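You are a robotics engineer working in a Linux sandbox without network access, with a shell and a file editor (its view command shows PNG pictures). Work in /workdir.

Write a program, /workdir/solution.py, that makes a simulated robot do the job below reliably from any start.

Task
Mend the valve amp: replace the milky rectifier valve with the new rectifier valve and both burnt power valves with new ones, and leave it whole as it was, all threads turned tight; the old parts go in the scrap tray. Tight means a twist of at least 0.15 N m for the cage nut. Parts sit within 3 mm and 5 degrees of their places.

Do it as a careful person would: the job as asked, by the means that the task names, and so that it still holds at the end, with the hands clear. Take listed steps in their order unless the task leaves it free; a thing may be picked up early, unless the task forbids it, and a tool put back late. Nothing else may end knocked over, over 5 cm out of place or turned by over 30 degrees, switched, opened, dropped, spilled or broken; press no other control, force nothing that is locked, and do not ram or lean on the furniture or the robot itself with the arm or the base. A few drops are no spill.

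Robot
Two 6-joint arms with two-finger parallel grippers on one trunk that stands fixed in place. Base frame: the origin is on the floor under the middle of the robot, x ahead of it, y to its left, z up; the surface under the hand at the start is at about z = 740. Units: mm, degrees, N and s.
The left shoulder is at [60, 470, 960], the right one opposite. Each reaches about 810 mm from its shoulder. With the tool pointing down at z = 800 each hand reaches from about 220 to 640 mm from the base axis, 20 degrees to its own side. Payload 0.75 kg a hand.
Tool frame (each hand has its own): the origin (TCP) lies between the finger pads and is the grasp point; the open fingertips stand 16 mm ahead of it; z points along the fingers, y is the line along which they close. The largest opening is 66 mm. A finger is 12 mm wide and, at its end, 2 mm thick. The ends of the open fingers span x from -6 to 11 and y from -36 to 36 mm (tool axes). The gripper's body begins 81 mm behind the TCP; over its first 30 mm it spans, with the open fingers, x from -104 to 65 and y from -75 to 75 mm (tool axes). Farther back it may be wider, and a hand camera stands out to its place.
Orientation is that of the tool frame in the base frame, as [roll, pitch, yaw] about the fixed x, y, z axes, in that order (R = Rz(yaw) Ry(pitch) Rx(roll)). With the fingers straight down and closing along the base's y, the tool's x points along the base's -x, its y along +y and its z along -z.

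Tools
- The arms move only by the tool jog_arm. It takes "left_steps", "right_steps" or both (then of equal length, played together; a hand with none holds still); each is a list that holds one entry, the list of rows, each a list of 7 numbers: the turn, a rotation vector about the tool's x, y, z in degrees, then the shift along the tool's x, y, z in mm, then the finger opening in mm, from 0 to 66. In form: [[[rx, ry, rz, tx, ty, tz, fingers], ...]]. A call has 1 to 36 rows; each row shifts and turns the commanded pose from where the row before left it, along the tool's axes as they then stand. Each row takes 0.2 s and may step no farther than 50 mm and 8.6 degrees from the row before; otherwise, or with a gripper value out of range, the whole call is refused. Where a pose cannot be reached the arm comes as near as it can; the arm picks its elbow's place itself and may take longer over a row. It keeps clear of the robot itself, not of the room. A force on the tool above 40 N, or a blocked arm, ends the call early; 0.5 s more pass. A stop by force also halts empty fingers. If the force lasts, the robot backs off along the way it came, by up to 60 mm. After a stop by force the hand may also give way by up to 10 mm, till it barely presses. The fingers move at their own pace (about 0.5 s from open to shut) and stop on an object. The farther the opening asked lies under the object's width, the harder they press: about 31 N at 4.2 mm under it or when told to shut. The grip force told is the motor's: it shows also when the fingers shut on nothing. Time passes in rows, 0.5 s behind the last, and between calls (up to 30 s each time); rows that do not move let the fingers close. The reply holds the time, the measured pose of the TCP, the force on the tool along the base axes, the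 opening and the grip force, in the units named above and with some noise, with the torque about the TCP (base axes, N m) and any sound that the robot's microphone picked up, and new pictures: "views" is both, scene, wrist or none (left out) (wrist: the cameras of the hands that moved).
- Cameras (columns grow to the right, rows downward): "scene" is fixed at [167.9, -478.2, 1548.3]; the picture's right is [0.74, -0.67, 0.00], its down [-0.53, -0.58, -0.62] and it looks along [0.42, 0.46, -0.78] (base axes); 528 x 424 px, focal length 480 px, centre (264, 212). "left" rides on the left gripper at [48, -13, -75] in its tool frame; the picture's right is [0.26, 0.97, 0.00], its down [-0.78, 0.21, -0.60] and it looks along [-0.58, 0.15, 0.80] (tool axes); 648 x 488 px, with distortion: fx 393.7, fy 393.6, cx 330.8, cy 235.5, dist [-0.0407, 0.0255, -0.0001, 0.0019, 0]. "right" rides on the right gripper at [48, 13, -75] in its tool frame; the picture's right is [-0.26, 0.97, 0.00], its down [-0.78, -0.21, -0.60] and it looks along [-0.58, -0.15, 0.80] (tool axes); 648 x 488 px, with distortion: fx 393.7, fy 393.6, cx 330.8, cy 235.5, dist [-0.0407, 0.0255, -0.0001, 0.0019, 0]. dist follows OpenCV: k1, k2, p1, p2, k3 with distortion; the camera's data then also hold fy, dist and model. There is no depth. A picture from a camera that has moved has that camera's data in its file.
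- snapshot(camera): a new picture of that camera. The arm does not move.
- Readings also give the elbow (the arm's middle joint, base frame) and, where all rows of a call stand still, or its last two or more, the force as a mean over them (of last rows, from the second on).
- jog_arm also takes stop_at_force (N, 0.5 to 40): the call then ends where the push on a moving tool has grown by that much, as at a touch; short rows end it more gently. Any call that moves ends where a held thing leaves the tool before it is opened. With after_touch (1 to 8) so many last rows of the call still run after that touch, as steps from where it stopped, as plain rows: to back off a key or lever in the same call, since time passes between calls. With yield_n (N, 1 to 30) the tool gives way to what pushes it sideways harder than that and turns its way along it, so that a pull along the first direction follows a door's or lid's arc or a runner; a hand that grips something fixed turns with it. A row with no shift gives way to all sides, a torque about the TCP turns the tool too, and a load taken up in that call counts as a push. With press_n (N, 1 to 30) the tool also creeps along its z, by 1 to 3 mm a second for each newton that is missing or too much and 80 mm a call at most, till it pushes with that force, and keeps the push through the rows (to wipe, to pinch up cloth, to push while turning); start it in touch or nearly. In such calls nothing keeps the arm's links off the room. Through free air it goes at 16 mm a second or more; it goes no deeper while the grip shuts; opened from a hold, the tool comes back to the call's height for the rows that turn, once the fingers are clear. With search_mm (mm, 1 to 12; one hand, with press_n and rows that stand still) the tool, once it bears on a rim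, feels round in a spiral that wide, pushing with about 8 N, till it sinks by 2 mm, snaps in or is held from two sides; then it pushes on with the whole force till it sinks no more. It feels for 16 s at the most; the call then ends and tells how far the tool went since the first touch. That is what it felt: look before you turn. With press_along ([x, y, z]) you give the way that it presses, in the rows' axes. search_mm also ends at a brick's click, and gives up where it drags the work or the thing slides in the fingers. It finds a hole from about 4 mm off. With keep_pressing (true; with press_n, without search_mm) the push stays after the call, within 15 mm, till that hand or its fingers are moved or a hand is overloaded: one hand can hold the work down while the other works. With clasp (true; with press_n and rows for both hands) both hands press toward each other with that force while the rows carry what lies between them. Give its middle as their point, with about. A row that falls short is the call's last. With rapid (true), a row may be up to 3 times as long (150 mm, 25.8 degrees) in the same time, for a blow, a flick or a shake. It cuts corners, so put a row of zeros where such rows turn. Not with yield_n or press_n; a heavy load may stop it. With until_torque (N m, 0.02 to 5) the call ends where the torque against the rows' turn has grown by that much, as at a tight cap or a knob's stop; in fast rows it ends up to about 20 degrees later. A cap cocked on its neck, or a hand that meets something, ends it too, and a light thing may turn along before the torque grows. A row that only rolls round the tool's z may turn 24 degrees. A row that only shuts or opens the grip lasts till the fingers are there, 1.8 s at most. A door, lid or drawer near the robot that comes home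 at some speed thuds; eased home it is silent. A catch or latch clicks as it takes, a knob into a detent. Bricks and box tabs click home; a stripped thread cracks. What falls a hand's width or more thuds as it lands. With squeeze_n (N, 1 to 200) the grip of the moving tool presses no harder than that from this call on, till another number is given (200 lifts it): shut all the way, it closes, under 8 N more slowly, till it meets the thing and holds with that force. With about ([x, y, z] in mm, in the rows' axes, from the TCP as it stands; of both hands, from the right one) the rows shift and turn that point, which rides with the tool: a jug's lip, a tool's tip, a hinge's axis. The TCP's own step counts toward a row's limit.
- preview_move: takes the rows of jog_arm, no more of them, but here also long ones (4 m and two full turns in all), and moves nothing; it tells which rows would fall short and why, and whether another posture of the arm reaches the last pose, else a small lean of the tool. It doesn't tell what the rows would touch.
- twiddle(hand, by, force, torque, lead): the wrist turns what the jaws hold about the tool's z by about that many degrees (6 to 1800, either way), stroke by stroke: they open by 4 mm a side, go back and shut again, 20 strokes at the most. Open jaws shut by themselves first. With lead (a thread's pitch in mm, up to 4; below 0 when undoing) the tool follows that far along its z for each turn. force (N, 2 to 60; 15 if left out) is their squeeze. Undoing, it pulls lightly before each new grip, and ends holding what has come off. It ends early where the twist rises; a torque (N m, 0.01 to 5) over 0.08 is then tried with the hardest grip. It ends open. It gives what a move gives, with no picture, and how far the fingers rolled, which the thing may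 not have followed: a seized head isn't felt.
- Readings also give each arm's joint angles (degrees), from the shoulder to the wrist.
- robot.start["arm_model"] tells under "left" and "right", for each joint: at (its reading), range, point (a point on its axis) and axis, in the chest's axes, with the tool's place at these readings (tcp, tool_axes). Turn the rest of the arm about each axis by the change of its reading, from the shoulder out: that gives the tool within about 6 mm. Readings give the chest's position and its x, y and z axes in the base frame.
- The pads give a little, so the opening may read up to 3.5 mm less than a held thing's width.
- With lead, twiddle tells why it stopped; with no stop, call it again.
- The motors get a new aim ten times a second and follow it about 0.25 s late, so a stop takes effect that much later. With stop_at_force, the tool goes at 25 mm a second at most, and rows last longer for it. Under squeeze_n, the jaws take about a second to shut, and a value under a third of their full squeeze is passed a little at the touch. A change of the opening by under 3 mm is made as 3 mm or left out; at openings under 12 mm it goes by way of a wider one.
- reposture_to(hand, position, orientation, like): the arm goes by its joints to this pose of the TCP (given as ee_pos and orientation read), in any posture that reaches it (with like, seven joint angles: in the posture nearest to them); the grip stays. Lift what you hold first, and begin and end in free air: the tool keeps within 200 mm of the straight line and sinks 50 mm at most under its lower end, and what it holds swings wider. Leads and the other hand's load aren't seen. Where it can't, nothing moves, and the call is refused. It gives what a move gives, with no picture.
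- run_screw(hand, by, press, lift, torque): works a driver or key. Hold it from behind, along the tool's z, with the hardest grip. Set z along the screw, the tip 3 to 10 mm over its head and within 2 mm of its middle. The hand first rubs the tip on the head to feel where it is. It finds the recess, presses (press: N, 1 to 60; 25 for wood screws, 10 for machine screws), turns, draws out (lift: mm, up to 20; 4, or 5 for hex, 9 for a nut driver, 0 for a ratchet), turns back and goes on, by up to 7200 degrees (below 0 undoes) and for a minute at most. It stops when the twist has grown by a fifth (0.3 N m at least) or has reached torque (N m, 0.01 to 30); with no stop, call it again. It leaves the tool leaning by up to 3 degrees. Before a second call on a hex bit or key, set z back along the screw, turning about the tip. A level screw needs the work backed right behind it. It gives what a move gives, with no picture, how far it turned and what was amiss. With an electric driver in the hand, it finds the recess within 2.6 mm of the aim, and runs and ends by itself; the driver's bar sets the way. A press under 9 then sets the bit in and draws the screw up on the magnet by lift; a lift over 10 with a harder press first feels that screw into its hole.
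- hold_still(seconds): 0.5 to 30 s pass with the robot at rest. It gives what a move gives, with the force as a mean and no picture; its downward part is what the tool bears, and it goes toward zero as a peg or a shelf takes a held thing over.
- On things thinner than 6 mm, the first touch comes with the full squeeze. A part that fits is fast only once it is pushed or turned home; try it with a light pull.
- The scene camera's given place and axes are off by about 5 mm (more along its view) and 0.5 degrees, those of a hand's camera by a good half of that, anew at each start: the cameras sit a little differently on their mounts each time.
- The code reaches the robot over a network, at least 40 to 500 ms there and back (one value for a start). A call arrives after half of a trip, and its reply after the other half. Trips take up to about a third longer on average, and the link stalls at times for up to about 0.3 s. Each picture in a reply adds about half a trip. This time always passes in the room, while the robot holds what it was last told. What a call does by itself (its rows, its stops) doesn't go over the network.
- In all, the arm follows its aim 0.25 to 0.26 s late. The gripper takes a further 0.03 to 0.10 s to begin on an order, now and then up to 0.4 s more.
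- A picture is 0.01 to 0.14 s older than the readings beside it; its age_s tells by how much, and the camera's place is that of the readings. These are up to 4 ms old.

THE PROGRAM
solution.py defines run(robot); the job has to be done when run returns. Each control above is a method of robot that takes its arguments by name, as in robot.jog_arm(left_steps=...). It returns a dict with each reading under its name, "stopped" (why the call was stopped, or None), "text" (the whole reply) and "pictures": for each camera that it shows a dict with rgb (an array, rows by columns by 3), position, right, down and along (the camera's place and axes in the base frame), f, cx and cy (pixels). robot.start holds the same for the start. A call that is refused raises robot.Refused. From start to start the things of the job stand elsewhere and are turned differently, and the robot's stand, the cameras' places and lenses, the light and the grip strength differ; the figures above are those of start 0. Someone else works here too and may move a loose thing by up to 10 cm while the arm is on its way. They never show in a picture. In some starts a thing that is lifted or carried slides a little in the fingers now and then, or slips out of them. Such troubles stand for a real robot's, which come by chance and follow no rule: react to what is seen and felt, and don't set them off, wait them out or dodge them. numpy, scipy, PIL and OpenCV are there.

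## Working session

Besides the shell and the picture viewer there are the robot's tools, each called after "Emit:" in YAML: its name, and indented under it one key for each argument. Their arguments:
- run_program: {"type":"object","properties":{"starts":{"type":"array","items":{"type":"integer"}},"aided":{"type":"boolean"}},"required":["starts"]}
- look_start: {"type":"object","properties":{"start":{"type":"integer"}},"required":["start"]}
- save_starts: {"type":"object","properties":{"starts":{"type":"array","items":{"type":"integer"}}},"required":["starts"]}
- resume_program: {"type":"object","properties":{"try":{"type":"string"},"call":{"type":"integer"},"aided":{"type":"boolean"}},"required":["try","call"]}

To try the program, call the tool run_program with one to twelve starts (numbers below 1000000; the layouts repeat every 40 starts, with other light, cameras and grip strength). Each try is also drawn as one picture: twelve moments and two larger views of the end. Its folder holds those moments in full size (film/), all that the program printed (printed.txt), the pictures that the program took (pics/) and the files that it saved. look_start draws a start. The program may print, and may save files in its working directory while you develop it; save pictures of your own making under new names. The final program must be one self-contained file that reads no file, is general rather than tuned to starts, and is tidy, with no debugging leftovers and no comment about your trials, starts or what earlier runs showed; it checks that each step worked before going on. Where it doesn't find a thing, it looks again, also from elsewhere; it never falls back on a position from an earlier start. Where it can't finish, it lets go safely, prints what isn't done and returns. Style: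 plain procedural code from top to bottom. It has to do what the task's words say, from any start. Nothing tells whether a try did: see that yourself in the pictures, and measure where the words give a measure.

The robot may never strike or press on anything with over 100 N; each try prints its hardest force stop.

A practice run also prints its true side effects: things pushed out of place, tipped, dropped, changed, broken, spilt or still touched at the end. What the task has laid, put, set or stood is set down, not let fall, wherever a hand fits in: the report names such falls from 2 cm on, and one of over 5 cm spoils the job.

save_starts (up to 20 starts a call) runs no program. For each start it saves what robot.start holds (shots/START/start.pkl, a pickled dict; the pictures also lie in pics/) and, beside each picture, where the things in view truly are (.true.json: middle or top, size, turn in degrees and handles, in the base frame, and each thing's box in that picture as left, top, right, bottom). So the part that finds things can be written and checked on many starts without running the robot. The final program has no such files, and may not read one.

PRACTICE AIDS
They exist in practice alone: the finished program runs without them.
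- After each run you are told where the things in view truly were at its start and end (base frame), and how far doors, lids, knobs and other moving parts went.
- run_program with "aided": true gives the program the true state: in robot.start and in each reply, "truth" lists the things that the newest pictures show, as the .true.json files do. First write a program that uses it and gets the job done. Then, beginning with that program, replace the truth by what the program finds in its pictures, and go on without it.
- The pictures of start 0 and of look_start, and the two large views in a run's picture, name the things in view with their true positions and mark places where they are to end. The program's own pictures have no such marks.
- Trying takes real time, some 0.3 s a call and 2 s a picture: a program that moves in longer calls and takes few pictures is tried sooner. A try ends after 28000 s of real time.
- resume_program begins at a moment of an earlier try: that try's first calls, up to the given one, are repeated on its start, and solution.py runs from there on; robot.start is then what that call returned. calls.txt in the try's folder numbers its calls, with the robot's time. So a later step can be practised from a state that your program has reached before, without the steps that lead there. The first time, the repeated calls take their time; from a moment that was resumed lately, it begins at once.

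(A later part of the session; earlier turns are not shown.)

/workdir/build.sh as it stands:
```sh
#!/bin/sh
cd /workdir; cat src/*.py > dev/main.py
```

```bash
cd /workdir && cat src/d_arm.py
```

```text
# ---------------------------------------------------------------- the arms: geometry, true poses, moves

UPPER_ARM, FOREARM, WRIST = np.hypot(300, 60), 300.0, 200.0
LIMITS = np.array([[-170, -100, 22, -170, 8, -170], [170, 68, 170, 170, 120, 170]])
FRICTION = np.array([0.15, 1.1, 0.3, 0.05, 0.15, 0.1])       # degrees by which a joint trails its aim
STIFFNESS = np.array([2.75, 4.5, 6.3, 1.0, 2.6, 1.0])        # N m for each degree
WARP_DOUBT = np.array([3.5] * 6 + [12, 12, 4] + [1.2] * 3 + [0.3] * 3)
PADS = (3.5, 0, 8)                                           # the point of the tool at which things are gripped


class Trouble(Exception):
    """A step didn't work."""


def forward(arm, joints):
    """The tool's pose as it is read at these six joint angles."""
    waist, shoulder, elbow, twist, pitch, roll = joints
    return (upright(60, 470 * arm["side"], 960, waist) @ turn(y=shoulder) @ place(60, 0, 300) @ turn(y=elbow)
            @ upright(0, 0, FOREARM, twist) @ turn(y=pitch) @ upright(0, 0, WRIST, roll))


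def backward(arm, pose):
    """The joint angles at which the tool reads this pose."""
    x, y, z = pose[:3, 3] - WRIST * pose[:3, 2] - (60, 470 * arm["side"], 960)
    span = min(norm((x, y, z)), UPPER_ARM + FOREARM - 1e-6)
    waist, slope = np.degrees([np.arctan2(y, x), np.arctan2(np.hypot(x, y), z)])
    upper, lower = (np.degrees(np.arccos((a * a + span * span - b * b) / (2 * a * span)))
                    for a, b in ((UPPER_ARM, FOREARM), (FOREARM, UPPER_ARM)))
    shoulder = slope - upper - np.degrees(np.arctan2(60, 300))
    wrist = inv(turn(z=waist) @ turn(y=slope + lower)) @ pose
    return np.array([waist, shoulder, slope + lower - shoulder,
                     *Rotation.from_matrix(wrist[:3, :3]).as_euler("ZYZ", degrees=True)])


def true_pose(arm, joints, warp=None):
    """Where the tool truly is. The warp holds six joint offsets, a shift of the arm and a local rest."""
    warp = arm["warp"] if warp is None else warp
    return shifted(place(*warp[6:9]) @ forward(arm, joints + warp[:6]), warp[9:])


def joints_for(arm, pose):
    warp = arm["warp"]
    return backward(arm, place(*-warp[6:9]) @ pose @ inv(shifted(np.eye(4), warp[9:]))) - warp[:6]


def ease(arm, *poses):
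    """How many degrees the joints stay from their limits at these poses."""
    joints = np.array([joints_for(arm, pose) for pose in poses])
    return min((joints - LIMITS[0]).min(), (LIMITS[1] - joints).min())


def slopes_by(function, values):
    here = function(values)
    return np.array([gap_between(here, function(values + 0.01 * axis)) / 0.01 for axis in np.eye(len(values))]).T


def new_arm(robot, name):
    arm = dict(robot=robot, name=name, side=1 if name == "left" else -1, grip=66.0, gap=None, load=None, heard="",
               hand=body(np.eye(4)), warp=np.zeros(15), doubt=np.diag(WARP_DOUBT ** 2), learned=None,
               lag=np.stack([np.zeros(6), FRICTION], 1), lag_doubt=np.zeros((6, 2, 2)))
    arm["lag_doubt"][:, 0, 0], arm["lag_doubt"][:, 1, 1] = 0.3, (0.3 * FRICTION) ** 2
    note(arm, robot.start)
    arm["aim"] = forward(arm, arm["joints"])
    arm["told_mount"] = inv(arm["aim"]) @ camera_pose(robot.start["pictures"][name])
    arm["camera"] = body(arm["told_mount"], parent=arm["hand"])
    return arm


def set_joints(arm, read_pose):
    arm["joints"] = backward(arm, read_pose)
    arm["hand"]["pose"], arm["hand"]["step"] = true_pose(arm, arm["joints"]), np.zeros(6)


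def note(arm, reply):
    """Takes the arm's readings from a reply."""
    name = arm["name"]
    pose = place(*reply[name + "_ee_pos"])
    pose[:3, :3] = Rotation.from_euler("xyz", reply[name + "_orientation"], degrees=True).as_matrix()
    set_joints(arm, pose)
    if arm["gap"] != reply[name + "_finger_gap"]:
        arm["gap"] = reply[name + "_finger_gap"]
        arm["hand"]["parts"] = hand_shape(arm["gap"])
    arm["force"] = np.array(reply.get(name + "_mean force", reply[name + "_wrist_force"]))
    arm["heard"] += str(reply.get("heard", ""))


def where(arm):
    return world_pose(arm["hand"])


def play(arm, steps, rest=2, **options):
    """Plays (aimed joint angles, finger opening) steps. Tells whether they ended at a torque that was asked for."""
    rows, aim = [], arm["aim"]
    for joints, grip in steps:
        goal = forward(arm, joints)
        step = gap_between(aim, goal)
        most = 23.0 if norm(step[:5]) < 1e-6 else 8.4
        for left in range(int(max(norm(step[:3]) / 48, norm(step[3:]) / most)) + 1, 0, -1):
            step = gap_between(aim, goal) / left
            aim = shifted(aim, step)
            rows.append(([*step[3:], *step[:3], grip], aim))
    rows += [([0, 0, 0, 0, 0, 0, rows[-1][0][6]], aim)] * rest
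    for first in range(0, len(rows), 36):
        chunk = rows[first:first + 36]
        order = {arm["name"] + "_steps": [[[float(value) for value in row] for row, _ in chunk]]}
        reply = arm["robot"].jog_arm(**order, views="none", **options)
        note(arm, reply)
        arm["aim"], arm["grip"] = chunk[-1][1], chunk[-1][0][6]
        if reply["stopped"] or "out of reach" in reply["text"]:
            arm["aim"] = forward(arm, arm["joints"])
            arm["lag_doubt"][:, 0, 0] += 0.3
            if "torque grew" in str(reply["stopped"]):
                return True
            raise Trouble(f"the {arm['name']} arm was stopped: {reply['stopped'] or 'out of reach'}")
    if arm["load"] is not None and arm["gap"] < 5:
        raise Trouble(f"the {arm['load']['name']} slipped out")
    return False


def aim_for(arm, joints, way=0.0):
    """What to aim at for the soft joints to end at these angles, each coming the given way."""
    return joints + arm["lag"][:, 0] + arm["lag"][:, 1] * way


def learn_lag(arm, aim, way, moved):
    """Updates each joint's sag and friction from how far it trails its aim after a free move."""
    for joint in np.flatnonzero(way):
        doubt, slope = arm["lag_doubt"][joint], np.array([1, way[joint]])
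        doubt[0, 0] += 0.004 + 0.003 * min(abs(moved[joint]), 30)
        gain = doubt @ slope / (slope @ doubt @ slope + 0.03)
        arm["lag"][joint] += gain * (aim[joint] - arm["joints"][joint] - slope @ arm["lag"][joint])
        doubt -= np.outer(gain, slope @ doubt)


def straight(arm, start, poses, pace):
    """The joint angles that take the true tool in straight lines through the poses, `pace` mm apart."""
    path = []
    for goal in poses:
        shift, spin = goal[:3, 3] - start[:3, 3], rotvec(inv(start) @ goal)
        count = int(max(norm(shift) / pace, norm(spin) / min(pace, 7.0))) + 1
        path += [joints_for(arm, place(*share * shift) @ start @ turn(*share * spin))
                 for share in np.arange(1, count + 1) / count]
        start = goal
    return path


def lead(arm, path):
    """The steps that lead the joints along a path, ahead of their friction, and the way each goes at last."""
    steps, before, way = [], arm["joints"], np.zeros(6)
    for joints in path:
        if (joints < LIMITS[0]).any() or (joints > LIMITS[1]).any():
            raise Trouble(f"the {arm['name']} arm can't reach its place")
        moves = np.abs(joints - before) > 0.04
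        way, before = np.where(moves, np.sign(joints - before), way), np.where(moves, joints, before)
        steps.append((aim_for(arm, joints, way), arm["grip"]))
    return steps, way


def follow(arm, path):
    """Follows a path, and leaves the joints resting in the middle of their friction. Tells whether the hand is free."""
    (steps, way), before = lead(arm, path), arm["joints"]
    play(arm, steps + steps[-1:] * 3 + [(aim_for(arm, path[-1]), arm["grip"])], rest=1)
    if norm(gap_between(true_pose(arm, path[-1]), where(arm))[:3]) > 25:
        raise Trouble(f"the {arm['name']} arm met something on its way")
    free = arm["force"][2] < 5.5 and norm(arm["force"]) < 14
    if free:
        learn_lag(arm, steps[-1][0], way, arm["joints"] - before)
    return free


def miss_of(arm, pose, point=PADS):
    """How far a point of the tool is off its place at this pose, in base axes."""
    return carry(where(arm), point) - carry(pose, point)


def move(arm, *poses, pace=20.0, within=np.inf, point=PADS):
    """Moves in straight lines, and corrects till a point of the tool is within so much of its goal
    (twice that in height) or the hand touches something."""
    for _ in range(6):
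        free, poses = follow(arm, straight(arm, where(arm), poses, pace)), poses[-1:]
        askew = norm(gap_between(poses[0], where(arm))[3:])
        if not free or max(norm(miss_of(arm, poses[0], point) * (1, 1, 0.5)), askew) < within:
            break


def set_grip(arm, opening):
    aim = aim_for(arm, arm["joints"])
    play(arm, [(aim, arm["grip"]), (aim, opening)])


def push(arm, poses, force, point=PADS):
    """Leads the tool along poses at which something holds it back, so that it bears on that with an upward force."""
    path = [joints_for(arm, pose) for pose in poses]
    slopes = slopes_by(lambda joints: true_pose(arm, joints) @ place(*point), path[0])[:3]
    give = np.degrees(slopes.T @ poses[0][2, :3] * force) / 1000 / STIFFNESS
    aims = [aim_for(arm, joints + give, np.clip((joints + give - before) / 0.2, -1, 1))
            for before, joints in zip([arm["joints"]] + path, path)]
    ramp = list(np.linspace(backward(arm, arm["aim"]), aims[0], 5)[1:])
    play(arm, [(aim, arm["grip"]) for aim in ramp + aims[1:]], rest=3)


def pull(arm, height, most):
    """Draws straight up, harder and harder. Tells whether the hand rose by this height under `most` newtons."""
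    start, force, rise = where(arm), 3.0, 0.0
    while -arm["force"][2] < most and force < 2 * most + 10:
        force += 3
        push(arm, [up(start, rise)], force)
        risen = where(arm)[2, 3] - start[2, 3]
        if risen > height:
            return True
        force, rise = force - min(max(risen - rise, 0), 3), max(risen, rise)
    return False


def lower(arm, pose, most=15.0):
    """Lowers the hand toward and past the pose at which it should touch down, till it does."""
    for depth in np.arange(0, most + 1, 3.0):
        goal = up(pose, -depth)
        play(arm, lead(arm, straight(arm, where(arm), [goal], 5.0))[0], rest=3)
        if where(arm)[2, 3] > goal[2, 3] + 2 and arm["force"][2] > 2.5:
            return
    raise Trouble(f"the {arm['name']} hand found nothing to set its load on")


def surface(parts):
    """Points spread over convex parts."""
    points = []
    for shape in parts:
        corners = shape["points"][::len(shape["points"]) // 17 * 2 + 1]
        one, two = np.triu_indices(len(corners), 1)
        points += [corners] + [corners[one] + share * (corners[two] - corners[one]) for share in (0.2, 0.4, 0.6, 0.8)]
    return np.concatenate(points)


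def clearance(cell, arm, poses, gap=None, but=()):
    """For each pose, how far the hand and its load would stay from the table and all else that is known, up to 30 mm."""
    load = arm["load"]
    points = surface(hand_shape(arm["gap"] if gap is None else gap))
    if load is not None:
        points = np.concatenate([points, carry(load["pose"], surface(load["parts"]))])
    points = np.stack([carry(pose, points) for pose in poses])
    distances = np.minimum(points[..., 2] - TABLE, 30.0)
    for thing in cell["things"]:
        if not among(thing, (arm["hand"], load, *but)):
            there = carry(inv(world_pose(thing)), points)
            for shape in filter(lambda shape: shape["solid"], thing["parts"]):
                near = ((there > shape["points"].min(0) - 30) & (there < shape["points"].max(0) + 30)).all(-1)
                planes = shape["planes"]
                distances[near] = np.minimum(distances[near], (there[near] @ planes[:, :3].T + planes[:, 3]).max(1))
    return distances.min(1)


def among(thing, things):
    return any(thing is other for other in things)


def travel(cell, arm, goal):
    """Goes to a pose by the lowest way that is clear: up, over by the joints, and down."""
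    start, best = where(arm), (-np.inf, None)
    room = min(18.0, *clearance(cell, arm, [start, goal]) - 2)
    top, rises = max(start[2, 3], goal[2, 3]), (0, 30, 60, 100, 150, 210)
    heights = [(top + one, top + two) for one in rises for two in rises]
    for one, two in [(start[2, 3], goal[2, 3])] + sorted(heights, key=lambda pair: (max(pair), -min(pair))):
        ends = up(start, one - start[2, 3]), up(goal, two - goal[2, 3])
        if ease(arm, *ends) < 0:
            continue
        one, two = (joints_for(arm, pose) for pose in ends)
        over = list(np.linspace(one, two, int(np.abs((two - one) * (1.5, 1.5, 1.2, 1, 1, 1)).max() / 6) + 2))
        path = straight(arm, start, ends[:1], 30) + over + straight(arm, ends[1], [goal], 30)
        checks = [true_pose(arm, joints) for a, b in zip(path, path[1:]) for joints in (a, (a + b) / 2)]
        best = max(best, (clearance(cell, arm, checks).min(), path), key=lambda way: way[0])
        if best[0] > room:
            break
    if best[0] < min(room, 8.0):
        raise Trouble(f"the {arm['name']} arm finds no clear way")
    follow(arm, best[1])
```

```bash
cd /workdir && cat src/e_look.py
```

```text
# ---------------------------------------------------------------- looking: what is where, and where the hands truly are

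ON_TABLE = (5, 5, 0, 0, 0, 3)
IN_HAND = (1.5, 0.6, 1.5, 0.7, 2.5, 0.7)
IN_PLACE = (0.5, 0.5, 0.5, 0.2, 0.2, 0.1)


def warp_slopes(arm):
    return slopes_by(lambda warp: true_pose(arm, arm["joints"], warp), arm["warp"])


def facing(arm, target, way, tilt, distance):
    """The hand's pose at which its camera sees the target between the fingertips, from this far."""
    pose, eye = hand_pose(0, 0, 0, way, tilt), arm["told_mount"][:3, 3]
    sight = ((0, 0, 10) - eye) / norm((0, 0, 10) - eye)
    return place(*target - carry(pose, eye + distance * sight)) @ pose


def photograph(arm):
    """Takes a picture with a hand's camera and frees the hand for a fit by the doubt about its pose."""
    picture = arm["robot"].snapshot(camera=arm["name"])["pictures"][arm["name"]]
    away = 1e3 if arm["learned"] is None else norm(gap_between(arm["learned"], where(arm)) * (1, 1, 1, 3, 3, 3))
    keep = np.where(np.arange(15) < 9, 1, 0.9 * np.exp(-away / 150))
    arm["warp"] *= keep
    arm["doubt"] = np.outer(keep, keep) * arm["doubt"] + np.diag((1 - keep ** 2) * WARP_DOUBT ** 2)
    set_joints(arm, camera_pose(picture) @ inv(arm["told_mount"]))
    slopes = warp_slopes(arm)
    arm["hand"]["spread"] = 1.2 * np.sqrt(np.diag(slopes @ arm["doubt"] @ slopes.T))
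    return picture


def learn_warp(arm):
    """Changes the warp so that it gives the hand's fitted pose."""
    seen = where(arm)
    for _ in range(3):
        slopes = warp_slopes(arm)
        link = arm["doubt"] @ slopes.T
        arm["warp"] += link @ inv(slopes @ link) @ gap_between(true_pose(arm, arm["joints"]), seen)
    noise = 9 * arm["hand"]["doubt"] + np.diag([0.04] * 3 + [0.005] * 3)
    arm["doubt"] -= link @ inv(slopes @ link + noise) @ link.T
    arm["hand"]["pose"], arm["hand"]["step"], arm["learned"] = seen, np.zeros(6), seen


def fix(thing, keep=True):
    """Ends a thing's fit: it stays as fitted, or else as it was."""
    if keep:
        thing["pose"] = own_pose(thing)
    thing["step"], thing["spread"] = np.zeros(6), np.zeros(6)


def attach(thing, parent, held=False):
    pose = world_pose(thing)
    thing.update(pose=pose if parent is None else inv(world_pose(parent)) @ pose, parent=parent, held=held)


def root_of(thing):
    return thing if thing["parent"] is None else root_of(thing["parent"])


def share_matched(things):
    return sum(thing["match"] * thing["seen"] for thing in things) / (sum(thing["seen"] for thing in things) + 6)


def matches(cell, thing):
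    """Whether a thing, with what stands on it, fitted the last pictures."""
    return share_matched([other for other in cell["things"] if thing is other or thing is other["parent"]]) > 0.5


def look(cell, arms, loose=(), reach=0.0, yaws=(0,)):
    """Fits the hands and the loose (thing, spread) pairs to new pictures of these hands' cameras. With a reach,
    the first loose thing is also sought that far around. Tells whether the hands and that thing fit;
    a poor fit changes nothing."""
    roots = [cell["amp"], cell["left"]["hand"], cell["right"]["hand"]] + [root_of(thing) for thing, _ in loose]
    things = [thing for thing in cell["things"] if among(root_of(thing), roots)]
    views = [(photograph(arm), arm["camera"], things) for arm in arms]
    before = [thing["pose"] for thing, _ in loose]
    for thing, spread in loose:
        thing["spread"] = np.array(spread, float)

    def fits(share):
        return share_matched(things) > share and all(matches(cell, thing) for thing, _ in loose[:1])

    search(views)
    for unsure in (things, [thing for thing, _ in loose]):
        if unsure and not fits(0.62):
            for thing in unsure:
                thing["spread"] *= 2.5
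            search(views)
    if reach and not fits(0.5):
        for thing, spread in loose:
            thing["spread"] = np.array(spread, float)
        hunt(views[:1], loose[0][0], [turn(z=heading(before[0]) + yaw) for yaw in yaws], reach)
    good = fits(0.5)
    for (thing, _), pose in zip(loose, before):
        thing["pose"] = thing["pose"] if good else pose
        fix(thing, good and matches(cell, thing))
    for arm in arms:
        if good:
            learn_warp(arm)
        fix(arm["hand"], False)
    return good


def calibrate_camera(arm):
    """Finds how the camera truly sits, from the fingers in its pictures at several openings."""
    robot, name = arm["robot"], arm["name"]
    shots = [(robot.start["pictures"][name], robot.start[name + "_finger_gap"])]
    for opening in (20, 42, 66):
        set_grip(arm, opening)
        shots.append((robot.snapshot(camera=name)["pictures"][name], arm["gap"]))
    arm["told_mount"] = inv(forward(arm, arm["joints"])) @ camera_pose(shots[-1][0])
    camera = body(arm["told_mount"], spread=[2.6] * 3 + [0.3] * 3)
    fingers = [body(np.eye(4), hand_shape(gap, (-1, 0, -2))) for _, gap in shots]
    search([(picture, camera, [pair]) for (picture, _), pair in zip(shots, fingers)], 8)
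    arm["camera"]["pose"] = own_pose(camera)
    return share_matched(fingers) > 0.65


def find_amp(cell, arm):
    """Seeks the amp with a hand's camera. Gives the hand's pose in the amp's axes, and the amp's pose."""
    for y, way in ((0, 30), (-90, 25), (90, 30), (0, 45)):
        travel(cell, arm, facing(arm, (520, y, TABLE + 40), -way * arm["side"], 8, 450))
        if not calibrate_camera(arm):
            continue
        picture = photograph(arm)
        amp = body(place(520, 0, TABLE), amp_shape(), spread=(8, 8, 0, 0, 0, 3))
        cage = body(place(z=DECK), cage_shape(), amp)
        arm["hand"]["spread"] = np.array([6, 6, 6, 3, 3, 1.0])
        hunt([(picture, arm["camera"], [arm["hand"], amp, cage])], amp, [turn(z=yaw) for yaw in range(-30, 31, 6)], 168, 8.0)
        hand = inv(own_pose(amp)) @ where(arm)
        fix(arm["hand"], False)
        if amp["seen"] > 100 and min(share_matched([amp]), share_matched([cage])) > 0.5 and share_matched([amp, cage]) > 0.65:
            return hand, own_pose(amp)
    raise Trouble("the amp wasn't found")
```

```bash
cd /workdir && cat src/f_job.py src/g_run.py
```

```text
# ---------------------------------------------------------------- handling things

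def bearing(arm, pose):
    """The compass direction from an arm's shoulder to a place."""
    return np.degrees(np.arctan2(pose[1, 3] - 470 * arm["side"], pose[0, 3] - 60))


def park(cell, arm):
    travel(cell, arm, hand_pose(320, 300 * arm["side"], 1020, -30 * arm["side"], 10))


def find(cell, arm, thing):
    """Looks for a thing on the table around where it should be, and again from elsewhere."""
    yaws = [0] if thing is cell["nut"] else range(-40, 41, 5)
    for x, y, aside in ((0, 0, 0), (-70, 0, -30), (0, 90, 25), (0, -90, -25), (70, 0, 30)):
        middle = place(x, y, 30) @ thing["pose"]
        lookout = facing(arm, middle[:3, 3], bearing(arm, middle) + aside, 0, 380)
        if ease(arm, lookout) > 3:
            travel(cell, arm, lookout)
            if look(cell, [arm], [(thing, ON_TABLE)], 140, yaws):
                return
    raise Trouble(f"the {thing['name']} wasn't found")


def sight(cell, arm, thing):
    """Looks at a thing from nearby. Tells whether it is still about where it was."""
    root = root_of(thing)
    loose = [(root, ON_TABLE)] * (root is not cell["amp"]) + [(thing, IN_PLACE)] * (root is not thing)
    return look(cell, [arm], loose) and matches(cell, thing)


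def grip_at(height, way, tilt):
    """A hand's pose, in a thing's axes, that has the pads on its upright axis."""
    return hand_pose(0, 0, height, way, tilt) @ inv(place(*PADS))


def choose_grip(cell, arm, thing, grips, goals):
    """The first of these grips on a thing that leaves the joints and the fingers the most room, here and at its goals."""
    def merit(grip):
        pose = world_pose(thing) @ grip
        poses = [pose, pose @ place(z=-35), pose @ place(z=-70), up(pose, 35)] + [goal @ grip for goal in goals]
        return min(20, ease(arm, *poses), 3 * clearance(cell, arm, poses, thing["width"] + 16, [thing]).min())

    best = max(grips, key=merit)
    if merit(best) < 1:
        raise Trouble(f"the {thing['name']} can't be reached")
    return best


def approach(cell, arm, thing, grips, goals=()):
    """Brings the open fingers around a thing, by sight. Gives the grip that it chose."""
    for _ in range(3):
        grip = choose_grip(cell, arm, thing, grips, goals)
        travel(cell, arm, world_pose(thing) @ grip @ place(z=-70))
        if sight(cell, arm, thing):
            move(arm, world_pose(thing) @ grip @ place(z=-35), within=3)
            if sight(cell, arm, thing):
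                set_grip(arm, thing["width"] + 16)
                move(arm, world_pose(thing) @ grip, pace=10, within=1.6)
                return grip
            move(arm, where(arm) @ place(z=-40))
        find(cell, arm, root_of(thing))
    raise Trouble(f"the {thing['name']} isn't in its place")


def lift(arm, thing, grip, height, most):
    """Shuts the fingers on a thing and draws it up. Tells whether it rose by this height under `most` newtons."""
    set_grip(arm, 0)
    if abs(arm["gap"] + 1.6 - thing["width"]) > 2.6:
        raise Trouble(f"the fingers missed the {thing['name']}")
    in_hand = inv(where(arm)) @ world_pose(thing)
    in_hand[1, 3] -= carry(in_hand @ grip, PADS)[1]
    if not pull(arm, height, most):
        return False
    thing.update(pose=in_hand, parent=arm["hand"], held=True)
    arm["load"] = thing
    arm["lag_doubt"][:, 0, 0] += 0.1
    move(arm, up(where(arm), 34 - height), pace=10)
    return True


def take(cell, arm, thing, grips, goals=(), most=32):
    """Takes a thing up out of its place, unless the hand holds it already."""
    if arm["load"] is not thing and not lift(arm, thing, approach(cell, arm, thing, grips, goals), 14, most):
        raise Trouble(f"the {thing['name']} is held fast")


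def let_go(arm, parent, slack):
    """Opens the fingers by so much; the load stays on its new parent."""
    if arm["load"] is not None:
        attach(arm["load"], parent)
    arm["load"] = None
    arm["lag_doubt"][:, 0, 0] += 0.1
    set_grip(arm, min(arm["gap"] + slack, 66))


def release(arm, parent=None):
    """Lets go and backs away."""
    let_go(arm, parent, 16)
    move(arm, up(where(arm) @ place(z=-45), 25), pace=12)
    set_grip(arm, 66)


def set_aside(cell, arm, spot):
    """Stands the load on the table."""
    thing = arm["load"]
    travel(cell, arm, up(spot, 40) @ inv(thing["pose"]))
    look(cell, [arm], [(thing, IN_HAND)])
    move(arm, up(spot, 12) @ inv(thing["pose"]), within=4)
    lower(arm, spot @ inv(thing["pose"]))
    release(arm)
    thing["pose"] = upright(*thing["pose"][:2, 3], TABLE, heading(thing["pose"]))
    if not sight(cell, arm, thing):
        find(cell, arm, thing)


def mate(cell, arms, home, depth):
    """Lines the first arm's load up over its home on the amp, by sight, and feels it onto what guides it there.
    `depth` is how far above its home it first touches. Gives the hand's pose that has it home."""
    arm, thing = arms[0], arms[0]["load"]

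    def goal(height, x=0.0, y=0.0):
        return place(x, y, height) @ cell["amp"]["pose"] @ home @ inv(thing["pose"])

    seen = False
    for height in (depth + 14, depth + 5, depth + 5, depth + 5, depth + 5):
        move(arm, goal(height), pace=10, within=3.0 if height > depth + 5 else 1.0, point=thing["pose"][:3, 3])
        if look(cell, arms, [(thing, IN_HAND)]):
            seen = True
            if height == depth + 5 and norm(miss_of(arm, goal(height), thing["pose"][:3, 3])[:2]) < 1.2:
                break
    if not seen:
        raise Trouble(f"the {thing['name']} can't be seen in the fingers")
    for radius in (0, 0, 1.5, 2.5, 3.5):
        angles = np.radians(np.arange(0, 541, 30)) if radius else ()
        ring = [goal(depth - 2, radius * np.cos(a), radius * np.sin(a)) for a in angles]
        push(arm, [goal(depth - 2), *ring, goal(depth - 2)], -3, thing["pose"][:3, 3])
        if miss_of(arm, goal(depth), thing["pose"][:3, 3])[2] < -2.5:
            return goal(0)
    raise Trouble(f"the {thing['name']} didn't go on")


def is_home(cell, arms, thing, home, spread):
    """Looks whether a thing that was let go sits at its home on the amp."""
    thing["pose"] = home.copy()
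    seen = look(cell, arms, [(thing, spread)])
    return seen and norm(gap_between(home, thing["pose"])[:3]) < 2.2 and lean(thing["pose"]) < 3.5


# ---------------------------------------------------------------- the steps of the job

NUT_GRIP = hand_pose(0, 0, 13.5, 90, 15) @ place(-2, 0, -10)
CAGE_GRIPS = [grip_at(114, 90, tilt) for tilt in (40, 44, 48)]
NUT_HOME, CAGE_HOME = place(0, STUD, DECK + 3), place(z=DECK)
THREAD = 6.0                      # how high the nut rises on the stud before it comes free, at 1 mm a turn


def survey(cell):
    """Finds the amp with both hands, then the scrap tray to its left and the holder of new valves to its right."""
    arms = cell["left"], cell["right"]
    cell["things"] = [arm["hand"] for arm in arms]
    hands, (one, two) = zip(*[find_amp(cell, arm) for arm in arms])
    amp = body(shifted(one, gap_between(one, two) / 2), amp_shape(), name="amp")
    for arm, hand in zip(arms, hands):
        arm["hand"]["pose"] = amp["pose"] @ hand
        learn_warp(arm)
    tray = body(amp["pose"] @ place(0, 300), tray_shape(), name="scrap tray")
    holder = body(amp["pose"] @ place(-20, -250), holder_shape(), name="valve holder")
    cage = body(CAGE_HOME, cage_shape(), amp, name="cage", width=15.0)
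    nut = body(NUT_HOME, nut_shape(), amp, name="nut", width=24.0)
    old = [body(place(0, y, SEATED), valve_shape(kind, False), amp, name="old valve", kind=kind, width=2 * kind["glass"])
           for y, kind in zip(SOCKETS, KINDS)]
    new = [body(place(x, 0, 4), valve_shape(kind, True), holder, name="new valve", kind=kind, width=2 * kind["glass"])
           for x, kind in zip(SLOTS, KINDS)]
    cell.update(amp=amp, tray=tray, holder=holder, cage=cage, nut=nut, old=old, new=new)
    cell["things"] += [amp, tray, holder, cage, nut, *old, *new]
    find(cell, cell["left"], tray)
    find(cell, cell["right"], holder)
    park(cell, cell["left"])


def twirl(arm, nut, way, rounds, torque):
    """Turns the nut by rounds of three strokes of the wrist, an eighth of a turn each; way 1 tightens.
    The hand ends open. Tells whether the nut resisted with this torque."""
    pose = world_pose(nut["parent"]) @ place(0, STUD, nut["pose"][2, 3]) @ NUT_GRIP
    move(arm, pose, within=1.5)
    aim, half = aim_for(arm, joints_for(arm, pose)), np.eye(6)[5] * 30 * way
    regrip = [(aim - half, 33), (aim - half, 33), (aim - half, 0)]
    stroke = [(aim + half, 0), (aim + half, 0), (aim + half, 33)]
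    for _ in range(rounds):
        play(arm, regrip, rest=0)
        if abs(arm["gap"] + 1.6 - nut["width"]) > 5:
            raise Trouble("the fingers missed the nut")
        if play(arm, (stroke + regrip) * 2 + stroke, rest=0, until_torque=torque):
            set_grip(arm, 33)
            return True
        nut["pose"][2, 3] = np.clip(nut["pose"][2, 3] - way * 3 / 8, NUT_HOME[2, 3], NUT_HOME[2, 3] + THREAD)
    play(arm, [(aim, 33)])
    return False


def take_nut_off(cell):
    right, nut = cell["right"], cell["nut"]
    if nut["parent"] is cell["amp"]:
        approach(cell, right, nut, [NUT_GRIP])
        for count in range(12):
            twirl(right, nut, -1, 3, 1.5)
            if count >= 5 and lift(right, nut, NUT_GRIP, 5, 7):
                break
            set_grip(right, 33)
        else:
            raise Trouble("the nut doesn't come off")
    if right["load"] is nut:
        set_aside(cell, right, cell["amp"]["pose"] @ place(-130, -60))


def take_cage_off(cell):
    right, cage = cell["right"], cell["cage"]
    if cage["parent"] is not None:
        take(cell, right, cage, CAGE_GRIPS, [cell["amp"]["pose"] @ up(CAGE_HOME, 115)], 15)
        for height in (45, 110):
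            move(right, cell["amp"]["pose"] @ up(CAGE_HOME, height) @ inv(cage["pose"]), pace=10, within=4)
        set_aside(cell, right, cell["amp"]["pose"] @ place(-230, 0))
    park(cell, right)


def scrap_valve(cell, number):
    left, tray, valve = cell["left"], cell["tray"], cell["old"][number]
    kind, way = valve["kind"], bearing(left, world_pose(valve)) - heading(world_pose(valve))
    take(cell, left, valve, [grip_at(kind["height"] - 26, way, tilt) for tilt in range(42, 55, 2)])

    def lay():
        pose = hand_pose(0, 0, 0, 180, -40)
        middle, base = carry(pose @ valve["pose"], [(0, 0, kind["height"] / 2), (0, 0, 12)])
        return tray["pose"] @ place(-middle[0], 38 * (1 - number) - middle[1], 4 + kind["base"] - base[2]) @ pose

    travel(cell, left, up(lay(), 70))
    if not look(cell, [left], [(tray, ON_TABLE), (valve, IN_HAND)]):
        find(cell, left, tray)
        travel(cell, left, up(lay(), 70))
    move(left, up(lay(), 40), up(lay(), 14), pace=15, within=3)
    lower(left, lay())
    let_go(left, tray, 9)
    move(left, up(where(left), 60), pace=15)
    set_grip(left, 66)
    move(left, up(where(left), 50))
    look(cell, [left], [(valve, (8, 8, 4, 8, 8, 0)), (tray, ON_TABLE)])
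    cell["things"] = [thing for thing in cell["things"] if thing is not valve]


def fit_valve(cell, number):
    left, right, amp, valve = cell["left"], cell["right"], cell["amp"], cell["new"][number]
    home = place(0, SOCKETS[number], SEATED)
    park(cell, left)
    grips = [grip_at(valve["kind"]["height"] - 26, way, tilt) for tilt in (30, 24, 36, 18, 12) for way in (55, 65, 45)]
    take(cell, right, valve, grips, [amp["pose"] @ up(home, height) for height in (0, 60)])
    travel(cell, right, amp["pose"] @ up(home, 40) @ inv(valve["pose"]))
    travel(cell, left, facing(left, carry(amp["pose"] @ home, (0, 0, 25)), -50, 15, 280))
    goal = mate(cell, [right, left], home, 12)
    right["heard"] = ""
    for force in range(6, 43, 4):
        push(right, [goal], -force)
        if "snap" in right["heard"] or right["force"][2] > 30:
            break
    snapped = "snap" in right["heard"]
    release(right, amp)
    if not is_home(cell, [right, left], valve, home, (1, 1, 3, 2, 2, 0)) and not snapped:
        raise Trouble("a new valve isn't down in its socket")


def put_cage_on(cell):
    left, right, amp, cage = cell["left"], cell["right"], cell["amp"], cell["cage"]
    park(cell, left)
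    take(cell, right, cage, CAGE_GRIPS, [amp["pose"] @ up(CAGE_HOME, height) for height in (0, 115)])
    travel(cell, right, amp["pose"] @ up(CAGE_HOME, 112) @ inv(cage["pose"]))
    travel(cell, left, facing(left, carry(amp["pose"], (0, 50, 110)), -35, 15, 330))
    for height in (105, 60):
        look(cell, [right, left], [(cage, IN_HAND)])
        move(right, amp["pose"] @ up(CAGE_HOME, height) @ inv(cage["pose"]), pace=10, within=2.5)
    lower(right, mate(cell, [right, left], CAGE_HOME, 14))
    release(right, amp)
    if not is_home(cell, [right, left], cage, CAGE_HOME, (2, 2, 3, 2, 2, 1)):
        raise Trouble("the cage isn't down on the amp")


def put_nut_on(cell):
    right, amp, nut = cell["right"], cell["amp"], cell["nut"]
    park(cell, cell["left"])
    way = heading(amp["pose"]) - heading(world_pose(nut))
    take(cell, right, nut, [turn(z=way + aside) @ NUT_GRIP for aside in (-30, 0, -60, -90, 30)])
    nut["pose"] = nut["pose"] @ turn(z=heading(inv(nut["pose"])) - heading(NUT_GRIP))
    travel(cell, right, amp["pose"] @ up(NUT_HOME, 40) @ inv(nut["pose"]))
    push(right, [up(mate(cell, [right], NUT_HOME, 12.5), THREAD - 1)], -3)
    release(right, amp)
    if not is_home(cell, [right], nut, up(NUT_HOME, THREAD), (1.5, 1.5, 2, 1, 1, 0)):
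        raise Trouble("the nut isn't on its stud")


def tighten_nut(cell):
    """Runs the nut down till it is seen to be down and resists more twist than the job asks for, three times over."""
    right, nut = cell["right"], cell["nut"]
    approach(cell, right, nut, [NUT_GRIP])
    for _ in range(10):
        firm = all(twirl(right, nut, 1, rounds, 0.2) for rounds in (3, 1, 1))
        nut["pose"] = place(0, STUD, nut["pose"][2, 3])
        look(cell, [right], [(nut, (0, 0, 1.5, 0, 0, 0))])
        if firm and nut["pose"][2, 3] < NUT_HOME[2, 3] + 1.8:
            return release(right)
    raise Trouble("the nut doesn't come tight")


STEPS = [("find the amp, the scrap tray and the new valves", survey),
         ("take the cage nut off", take_nut_off),
         ("take the cage off", take_cage_off),
         ("scrap the milky rectifier valve", scrap_valve, 0),
         ("scrap the first burnt power valve", scrap_valve, 1),
         ("scrap the second burnt power valve", scrap_valve, 2),
         ("fit the new rectifier valve", fit_valve, 0),
         ("fit the first new power valve", fit_valve, 1),
         ("fit the second new power valve", fit_valve, 2),
         ("put the cage back", put_cage_on),
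         ("put the cage nut back", put_nut_on),
         ("turn the cage nut tight", tighten_nut)]


# ---------------------------------------------------------------- the job as a whole

def recover(cell):
    """After trouble: frees the hands from the work, and notes a load that is gone."""
    for arm in cell["left"], cell["right"]:
        note(arm, arm["robot"].hold_still(seconds=0.5))
        if arm["load"] is not None and arm["gap"] > 5:
            pull(arm, 20, 12)
        elif arm["gap"] < 60:
            release(arm)


def attempt(robot, cell, step, *arguments):
    """Does a step, beginning it anew after trouble. Tells whether it worked."""
    for count in range(4):
        try:
            if count:
                recover(cell)
            step(cell, *arguments)
            return True
        except (Trouble, robot.Refused) as trouble:
            print(f"Trouble: {trouble}.")
    return False


def run(robot):
    cell = dict(left=new_arm(robot, "left"), right=new_arm(robot, "right"))
    cell["things"] = [cell["left"]["hand"], cell["right"]["hand"]]
    for number, (_, *step) in enumerate(STEPS):
        if not attempt(robot, cell, *step):
            print("Not done:", "; ".join(text for text, *_ in STEPS[number:]) + ".")
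            break
    else:
        print("The amp is mended.")
    for name in "left", "right":
        attempt(robot, cell, park, cell[name])
```

```bash
cd /workdir && cat dev/hook.py dev/sol_full.py dev/collect.py dev/drops.py dev/seektest.py; ls runs | tail -30
```

```text
"""dev harness: logs calls, saves overlays of all fits, checkpoints"""
import sys, pickle, time, os, glob, cv2, numpy as np
import main as m, viz
np.set_printoptions(precision=1,suppress=True,linewidth=220)
S=dict(calls=0,looks=0,robot=None,t=0,views=None,obs=[],base=0)
_tr=open('trace.txt','a')
def tr(*a): print(f"[{S['calls']} {S['t']:.0f}s]",*a,file=_tr,flush=True)
def say(*a): print(f"[{S['calls']}]",*a); tr(*a)
class Robot:
    def __init__(s,r): s._r=r; s.start=r.start; s.Refused=r.Refused; S['robot']=s
    def __reduce__(s): return (get_robot,())
    def __getattr__(s,n):
        f=getattr(s._r,n)
        def call(**k):
            r=f(**k); S['calls']+=1; S['t']=r.get('t',S['t']); S['reply']=r
            if r.get('truth'): S['truth']=r['truth']
            if n!='snapshot':
                h=k.get('hand') or ('left' if 'left_steps' in k else 'right')
                rows=k.get(h+'_steps',[[]])[0]
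                extra={a:b for a,b in r.items() if not a.startswith(('left_','right_','chest','left joints','right joints')) and a not in('stopped','text','t','pictures','truth')}
                tr(S.get('why') if n=='jog_arm' else n,h[0],len(rows),{a:b for a,b in k.items() if 'steps' not in a and a not in ('views','hand')} or '',np.array(r[h+'_ee_pos']),'F',np.array(r.get(h+'_mean force',r[h+'_wrist_force'])),'Tz',r[h+'_wrist_torque'][2],'gap',r[h+'_finger_gap'],r['stopped'] or '',extra or '')
            return r
        return call
def get_robot(): return S['robot']
_refine=m.refine
def refine(views,*a,**k):
    S['views']=views; return _refine(views,*a,**k)
m.refine=refine
def name_of(cell,t):
    for k,v in cell.items():
        if v is t: return k
        if isinstance(v,list) and k!='things':
            for i,w in enumerate(v):
                if w is t: return f'{k}{i}'
    return '?'
def save_views(tag):
    key=(S['calls'],tuple(np.round(m.world_pose(t)[:3,3],2).tobytes() for t in S['views'][0][2]))
    if key==S.get('saved'): return
    S['saved']=key
    for i,v in enumerate(S['views']):
        cv2.imwrite(f"fit_{S['calls']:03d}_{i}.jpg",viz.draw(v,text=f"{S['calls']} {tag}"),[1,92])
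_fix=m.fix
def fix(*a,**k):
    if sys._getframe(1).f_code.co_name=='find_amp': save_views('find_amp')
    if S.get('pending'): save_views(S['pending']); S['pending']=None
    return _fix(*a,**k)
m.fix=fix
_look=m.look
def look(cell,arms,loose=(),*a,**k):
    t=time.time(); before=[m.where(x) for x in arms]; lb=[x['pose'] for x,_ in loose]
    caller=sys._getframe(1).f_code.co_name
    S['pending']=caller; S['raw']=''
    ok=_look(cell,arms,loose,*a,**k)
    tr('LOOK',caller,'ok' if ok else 'FAILED',f"amp {cell['amp']['match']:.2f}/{cell['amp']['seen']}",*[f"{x['name'][0]}{m.gap_between(b,m.where(x))}" for x,b in zip(arms,before)],
       *[f"{name_of(cell,x)} {x['match']:.2f}/{x['seen']} d{m.gap_between(b,x['pose'])}" for (x,_),b in zip(loose,lb)],f'{time.time()-t:.1f}s')
    S['pending']=None
    if caller=='tighten_nut': truth('cage nut')
    if not ok: print(f"[{S['calls']}] look failed in",caller)
    S['obs'].append(dict(call=S['calls'],caller=caller,ok=ok,amp=cell['amp']['pose'],seen=cell['amp']['seen']*cell['amp']['match'],
        arms={x['name']:dict(joints=x['joints'],pose=m.where(x),gap=x['gap'],mount=x['camera']['pose'],doubt=x['hand']['doubt'].copy()) for x in arms},
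        hands={n:(m.where(cell[n]),cell[n]['gap']) for n in('left','right')},
        things={name_of(cell,x):m.world_pose(x) for x in S['views'][0][2]}))
    pickle.dump(S['obs'],open('obs.pkl','wb'))
    return ok
m.look=look
def checkpoint(cell,name):
    pickle.dump(({k:v for k,v in cell.items() if k!='stop'},S['calls']),open(f'ck_{name}.pkl','wb')); tr('checkpoint',name)
def restore(run,name):
    cell,S['calls']=pickle.load(open(f'/workdir/runs/{run}/ck_{name}.pkl','rb'))
    for t in cell['things']:
        if 'kind' in t: t['kind']=m.RECTIFIER if t['kind']['height']>85 else m.POWER; t['parts']=m.valve_shape(t['kind'],'new' in t['name'])
        elif hasattr(m,t.get('name',' ').split(' ')[-1]+'_shape'): t['parts']=getattr(m,t['name'].split(' ')[-1]+'_shape')()
    return cell
def rel(cell,pose): return m.gap_between(cell['amp']['pose'],pose)
def snap(robot,cam): return robot.snapshot(camera=cam)
def truth(*words):
    for t in S.get('truth',[]):
        if any(w in t['name'] for w in words): tr('  truth',t['name'],t.get('centre',t.get('top')),t.get('yaw'),t.get('tilt'))

_play=m.play
S['plays']=[]
def play(arm,steps,*a,**k):
    S['why']=stack()
    res=_play(arm,steps,*a,**k)
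    S['plays'].append(dict(call=S['calls'],name=arm['name'],aim=m.backward(arm,arm['aim']),steps=steps[-3:],joints=arm['joints'],force=arm['force'],lag=arm['lag'].copy(),warp=arm['warp'].copy(),caller=S['why']))
    pickle.dump(S['plays'],open('plays.pkl','wb'))
    return res
def stack():
    f=sys._getframe(2); n=[]
    while f and f.f_code.co_filename.endswith('main.py'): n.append(f.f_code.co_name); f=f.f_back
    return '<'.join([x for x in n if x!='follow'][:2])
m.play=play

_cal=m.calibrate_camera
def calibrate_camera(arm):
    ok=_cal(arm); tr('CAL',arm['name'],ok,m.gap_between(arm['told_mount'],arm['camera']['pose']),[round(v[2][0]['match'],2) for v in S['views']]); return ok
m.calibrate_camera=calibrate_camera
_home=m.is_home
def is_home(cell,arms,thing,home,spread):
    ok=_home(cell,arms,thing,home,spread); tr('HOME',name_of(cell,thing),ok,m.gap_between(home,thing['pose'])); return ok
m.is_home=is_home

_twirl=m.twirl
def twirl(arm,nut,*a):
    r=_twirl(arm,nut,*a); tr('TWIRL',a,r,f"z {nut['pose'][2,3]-57:.1f}"); return r
m.twirl=twirl

_attempt=m.attempt
def attempt(robot,cell,step,*a):
    ok=_attempt(robot,cell,step,*a)
    for k,s in enumerate(m.STEPS):
        if s[1] is step and tuple(s[2:])==a and ok: checkpoint(cell,f's{k}')
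    return ok
m.attempt=attempt
_recover=m.recover
def recover(cell):
    S['trouble']=S.get('trouble',0)+1
    checkpoint(cell,f"t{S['calls']}")
    r=S['robot'].snapshot(camera='scene'); tr('RECOVER'); truth('valve','cage','tray')
    return _recover(cell)
m.recover=recover
m.print=say

# ---- injected drops: S['drop']=mm of carrying after which the fingers let the load fall
_play2=m.play
def play2(arm,steps,*a,**k):
    if S.get('drop') is not None and arm['load'] is not None:
        p=m.forward(arm,m.backward(arm,arm['aim']))[:3,3]
        for i,(j,g) in enumerate(steps):
            q=m.forward(arm,j)[:3,3]; S['drop']-=np.linalg.norm(q-p); p=q
            if S['drop']<0:
                S['drop']=None; o=arm['gap']+7; n=len(steps)-1
                tr('INJECT DROP',arm['load']['name'],q)
                steps=steps[:i]+[(steps[i][0],o),(steps[min(i+1,n)][0],o)]+[(steps[min(i+1,n)][0],o)]*2+[(steps[min(i+1,n)][0],0)]*4
                break
    return _play2(arm,steps,*a,**k)
def stack():
    f=sys._getframe(3); n=[]
    while f and f.f_code.co_filename.endswith('main.py'): n.append(f.f_code.co_name); f=f.f_back
    return '<'.join([x for x in n if x!='follow'][:2])
m.play=play2
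import sys; sys.path.insert(0,'/workdir/dev')
import hook
import main as m
def run(robot):
    m.run(hook.Robot(robot))
import sys; sys.path.insert(0,'/workdir/dev')
import hook, pickle, copy; from hook import say,tr,S,name_of
from main import *
import main as m
def run(robot):
    robot=hook.Robot(robot)
    rng=np.random.default_rng(int(abs(robot.start['right_ee_pos'][0]*1000+robot.start['left_ee_pos'][1]*10)))
    cell=dict(left=new_arm(robot,'left'),right=new_arm(robot,'right'))
    m.survey(cell)
    plan=[(m.take_nut_off,(),400),(m.take_cage_off,(),None)]+[(m.scrap_valve,(k,),380) for k in range(3)]+[(m.fit_valve,(k,),380) for k in range(3)]+[(m.put_cage_on,(),450)]
    for n,(step,args,far) in enumerate(plan):
        S['drop']=None if far is None else rng.uniform(0,far)
        if step is m.scrap_valve and rng.random()<0.25 or step is m.fit_valve and rng.random()<0.25: S['drop']=None
        try:
            step(cell,*args); continue
        except (Trouble,robot.Refused) as e:
            say(n,e)
        try:
            for arm in cell['left'],cell['right']:
                thing=arm['load']
                if thing is not None and arm['gap']<5:
                    at=world_pose(thing); m.release(arm); cell['things']=[t for t in cell['things'] if t is not thing]
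                    m.park(cell,cell['left' if arm is cell['right'] else 'right'])
                    views=[]; tru=[]
                    target=np.array([*at[:2,3],TABLE+40])
                    for aside,tilt in ((0,-15),(-55,0),(55,0),(0,15)):
                        p=facing(arm,target,bearing(arm,at)+aside,tilt,380)
                        if ease(arm,p)<3: tr('no lookout',aside,tilt); continue
                        try: m.travel(cell,arm,p)
                        except Trouble as e: tr(e); continue
                        ok=m.look(cell,[arm]); pic={k:v for k,v in S['views'][0][0].items() if isinstance(k,str) and k!='shades'}
                        views.append(dict(picture=pic,camera=world_pose(arm['camera']),hand=where(arm),gap=arm['gap'],ok=ok,look=(aside,tilt)))
                        tru.append(S['truth'])
                    robot.snapshot(camera='scene'); tru.append(S['truth'])
                    pickle.dump(dict(name=name_of(cell,thing),at=at,views=views,truth=tru,amp=cell['amp']['pose'],arm=arm['name'],
                        things={name_of(cell,t):world_pose(t) for t in cell['things'] if 'name' in t}),open(f'drop_{n}.pkl','wb'))
                elif thing is not None:
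                    m.release(arm); cell['things']=[t for t in cell['things'] if t is not thing]
            m.recover(cell)
        except (Trouble,robot.Refused) as e:
            say('after',n,e)
import pickle,glob,sys,numpy as np
sys.path.insert(0,'/workdir/dev')
import main as m
np.set_printoptions(precision=1,suppress=True,linewidth=220)
WORD=dict(nut='cage nut',cage='valve cage',old0='milky',old1='burnt',old2='burnt',new0='new rect',new1='new power',new2='new power')
def load():
    out=[]
    for d in sorted(glob.glob('/workdir/runs/036*')):
        for f in sorted(glob.glob(d+'/drop_*.pkl')):
            r=pickle.load(open(f,'rb')); r['file']=f[14:]
            W=r['amp']@m.inv(m.upright(501,-50,740)); r['W']=W
            c={}
            for tl in r['truth']:
                for t in tl:
                    if WORD[r['name']] in t['name']: c[tuple(t['centre'])]=t
            # drop those that are where the model has a known thing, or an earlier drop
            known=[m.carry(m.inv(W)@p,(0,0,41)) for k,p in r['things'].items() if k[:3]==r['name'][:3]]+[np.array(o['t']['centre']) for o in out if o['file'][:12]==r['file'][:12] and o['t'] and WORD[o['name']]==WORD[r['name']]]
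            tray=[k for k in c if r['name'][:3]=='old' and abs(k[0]-537)<6 and min(abs(k[1]-230),abs(k[1]-190))<6]
            c=[t for k,t in c.items() if all(np.linalg.norm(np.array(k)-q)>12 for q in known) and k not in tray]
            r['t']=c[0] if c else None; r['n']=len(c); out.append(r)
    return out
if __name__=='__main__':
    for r in sorted(load(),key=lambda r:r['name'][:3]):
        t=r['t']; at=m.carry(m.inv(r['W']),r['at'][:3,3])
        print(r['file'],r['name'],'from',at.round(),'->',t and (t['centre'],t['yaw'],t['tilt']),r['n'],'d',t and round(np.linalg.norm(at[:2]-t['centre'][:2])),[(v['look'],v['ok']) for v in r['views'] if not v['ok']],len(r['views']))
import sys,time,pickle; sys.path.insert(0,'/workdir/dev')
import drops, viz, main as m; from main import *
def shape_of(n):
    if n[:3] in('old','new'): return valve_shape(KINDS[int(n[3])],n[:3]=='new')
    return getattr(m,n+'_shape')()
def mid(n): return (0,0,KINDS[int(n[3])]['height']/2) if n[:3] in('old','new') else (0,0,9 if n=='nut' else 60)
def stances_of(n):
    if n=='nut': return [np.eye(4),turn(y=180)]+[turn(z=a)@turn(y=90) for a in range(0,360,30)]
    if n=='cage': return [turn(z=a) for a in range(-90,90,8)]+[turn(z=a)@turn(y=90) for a in range(0,360,8)]
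    return [np.eye(4)]+[turn(z=a)@turn(y=t) for t in (93,115,70) for a in range(0,360,12 if t==93 else 20)]
def scene(r):
    return [body(p,[dict(s,looks=(None,None)) for s in shape_of(k)]) for k,p in r['things'].items() if k not in('left','right','?')]
def test(r):
    n=r['name']; known=scene(r)
    thing=body(place(*r['at'][:2,3],TABLE+40),shape_of(n),spread=(4,4,4,6,6,6*(n=='cage')))
    views=[(v['picture'],body(v['camera']),[thing,body(v['hand'],hand_shape(v['gap']))]+known) for v in r['views']][:3]
    t=time.time(); hunt(views,thing,stances_of(n),240,8. if n=='cage' else 6.,floor_map(known),8)
    P=inv(r['W'])@own_pose(thing); e=carry(P,mid(n))-r['t']['centre']
    print(r['file'],n,len(views),'err',e,'tilt',round(lean(P)),r['t']['tilt'],f"{thing['match']:.2f}/{thing['seen']} {time.time()-t:.0f}s",'' if norm(e)<6 and abs(lean(P)-r['t']['tilt'])<12 else 'BAD',flush=True)
    return views,thing
if __name__=='__main__':
    D=drops.load(); out={}
    for r in D[int(sys.argv[1])::int(sys.argv[2])]:
        if len(sys.argv)>3 and not any(w in r['file']+r['name'] for w in sys.argv[3:]): continue
        views,thing=test(r); key=r['file'].replace('/','_')[:-4]
        pickle.dump(own_pose(thing),open(f'/tmp/fit_{key}.pkl','wb'))
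        viz.sheet([viz.draw(v,text=key) for v in views],3,f'/tmp/fit_{key}.png')
027_start27
027_start3
027_start31
027_start4
028_start12
028_start21
028_start5
028_start6
029_start6
030_start6
031_start6
032_start12
033_start12
034_start12
035_start1
035_start10
035_start11
035_start21
035_start5
035_start7
035_start8
035_start9
036_start13
036_start14
036_start15
036_start16
036_start17
036_start2
036_start3
036_start4
```

```bash
cd /workdir && ./build.sh && cp dev/main.py solution.py && python3 -c "import solution; print('ok')"
```

```text
ok
```

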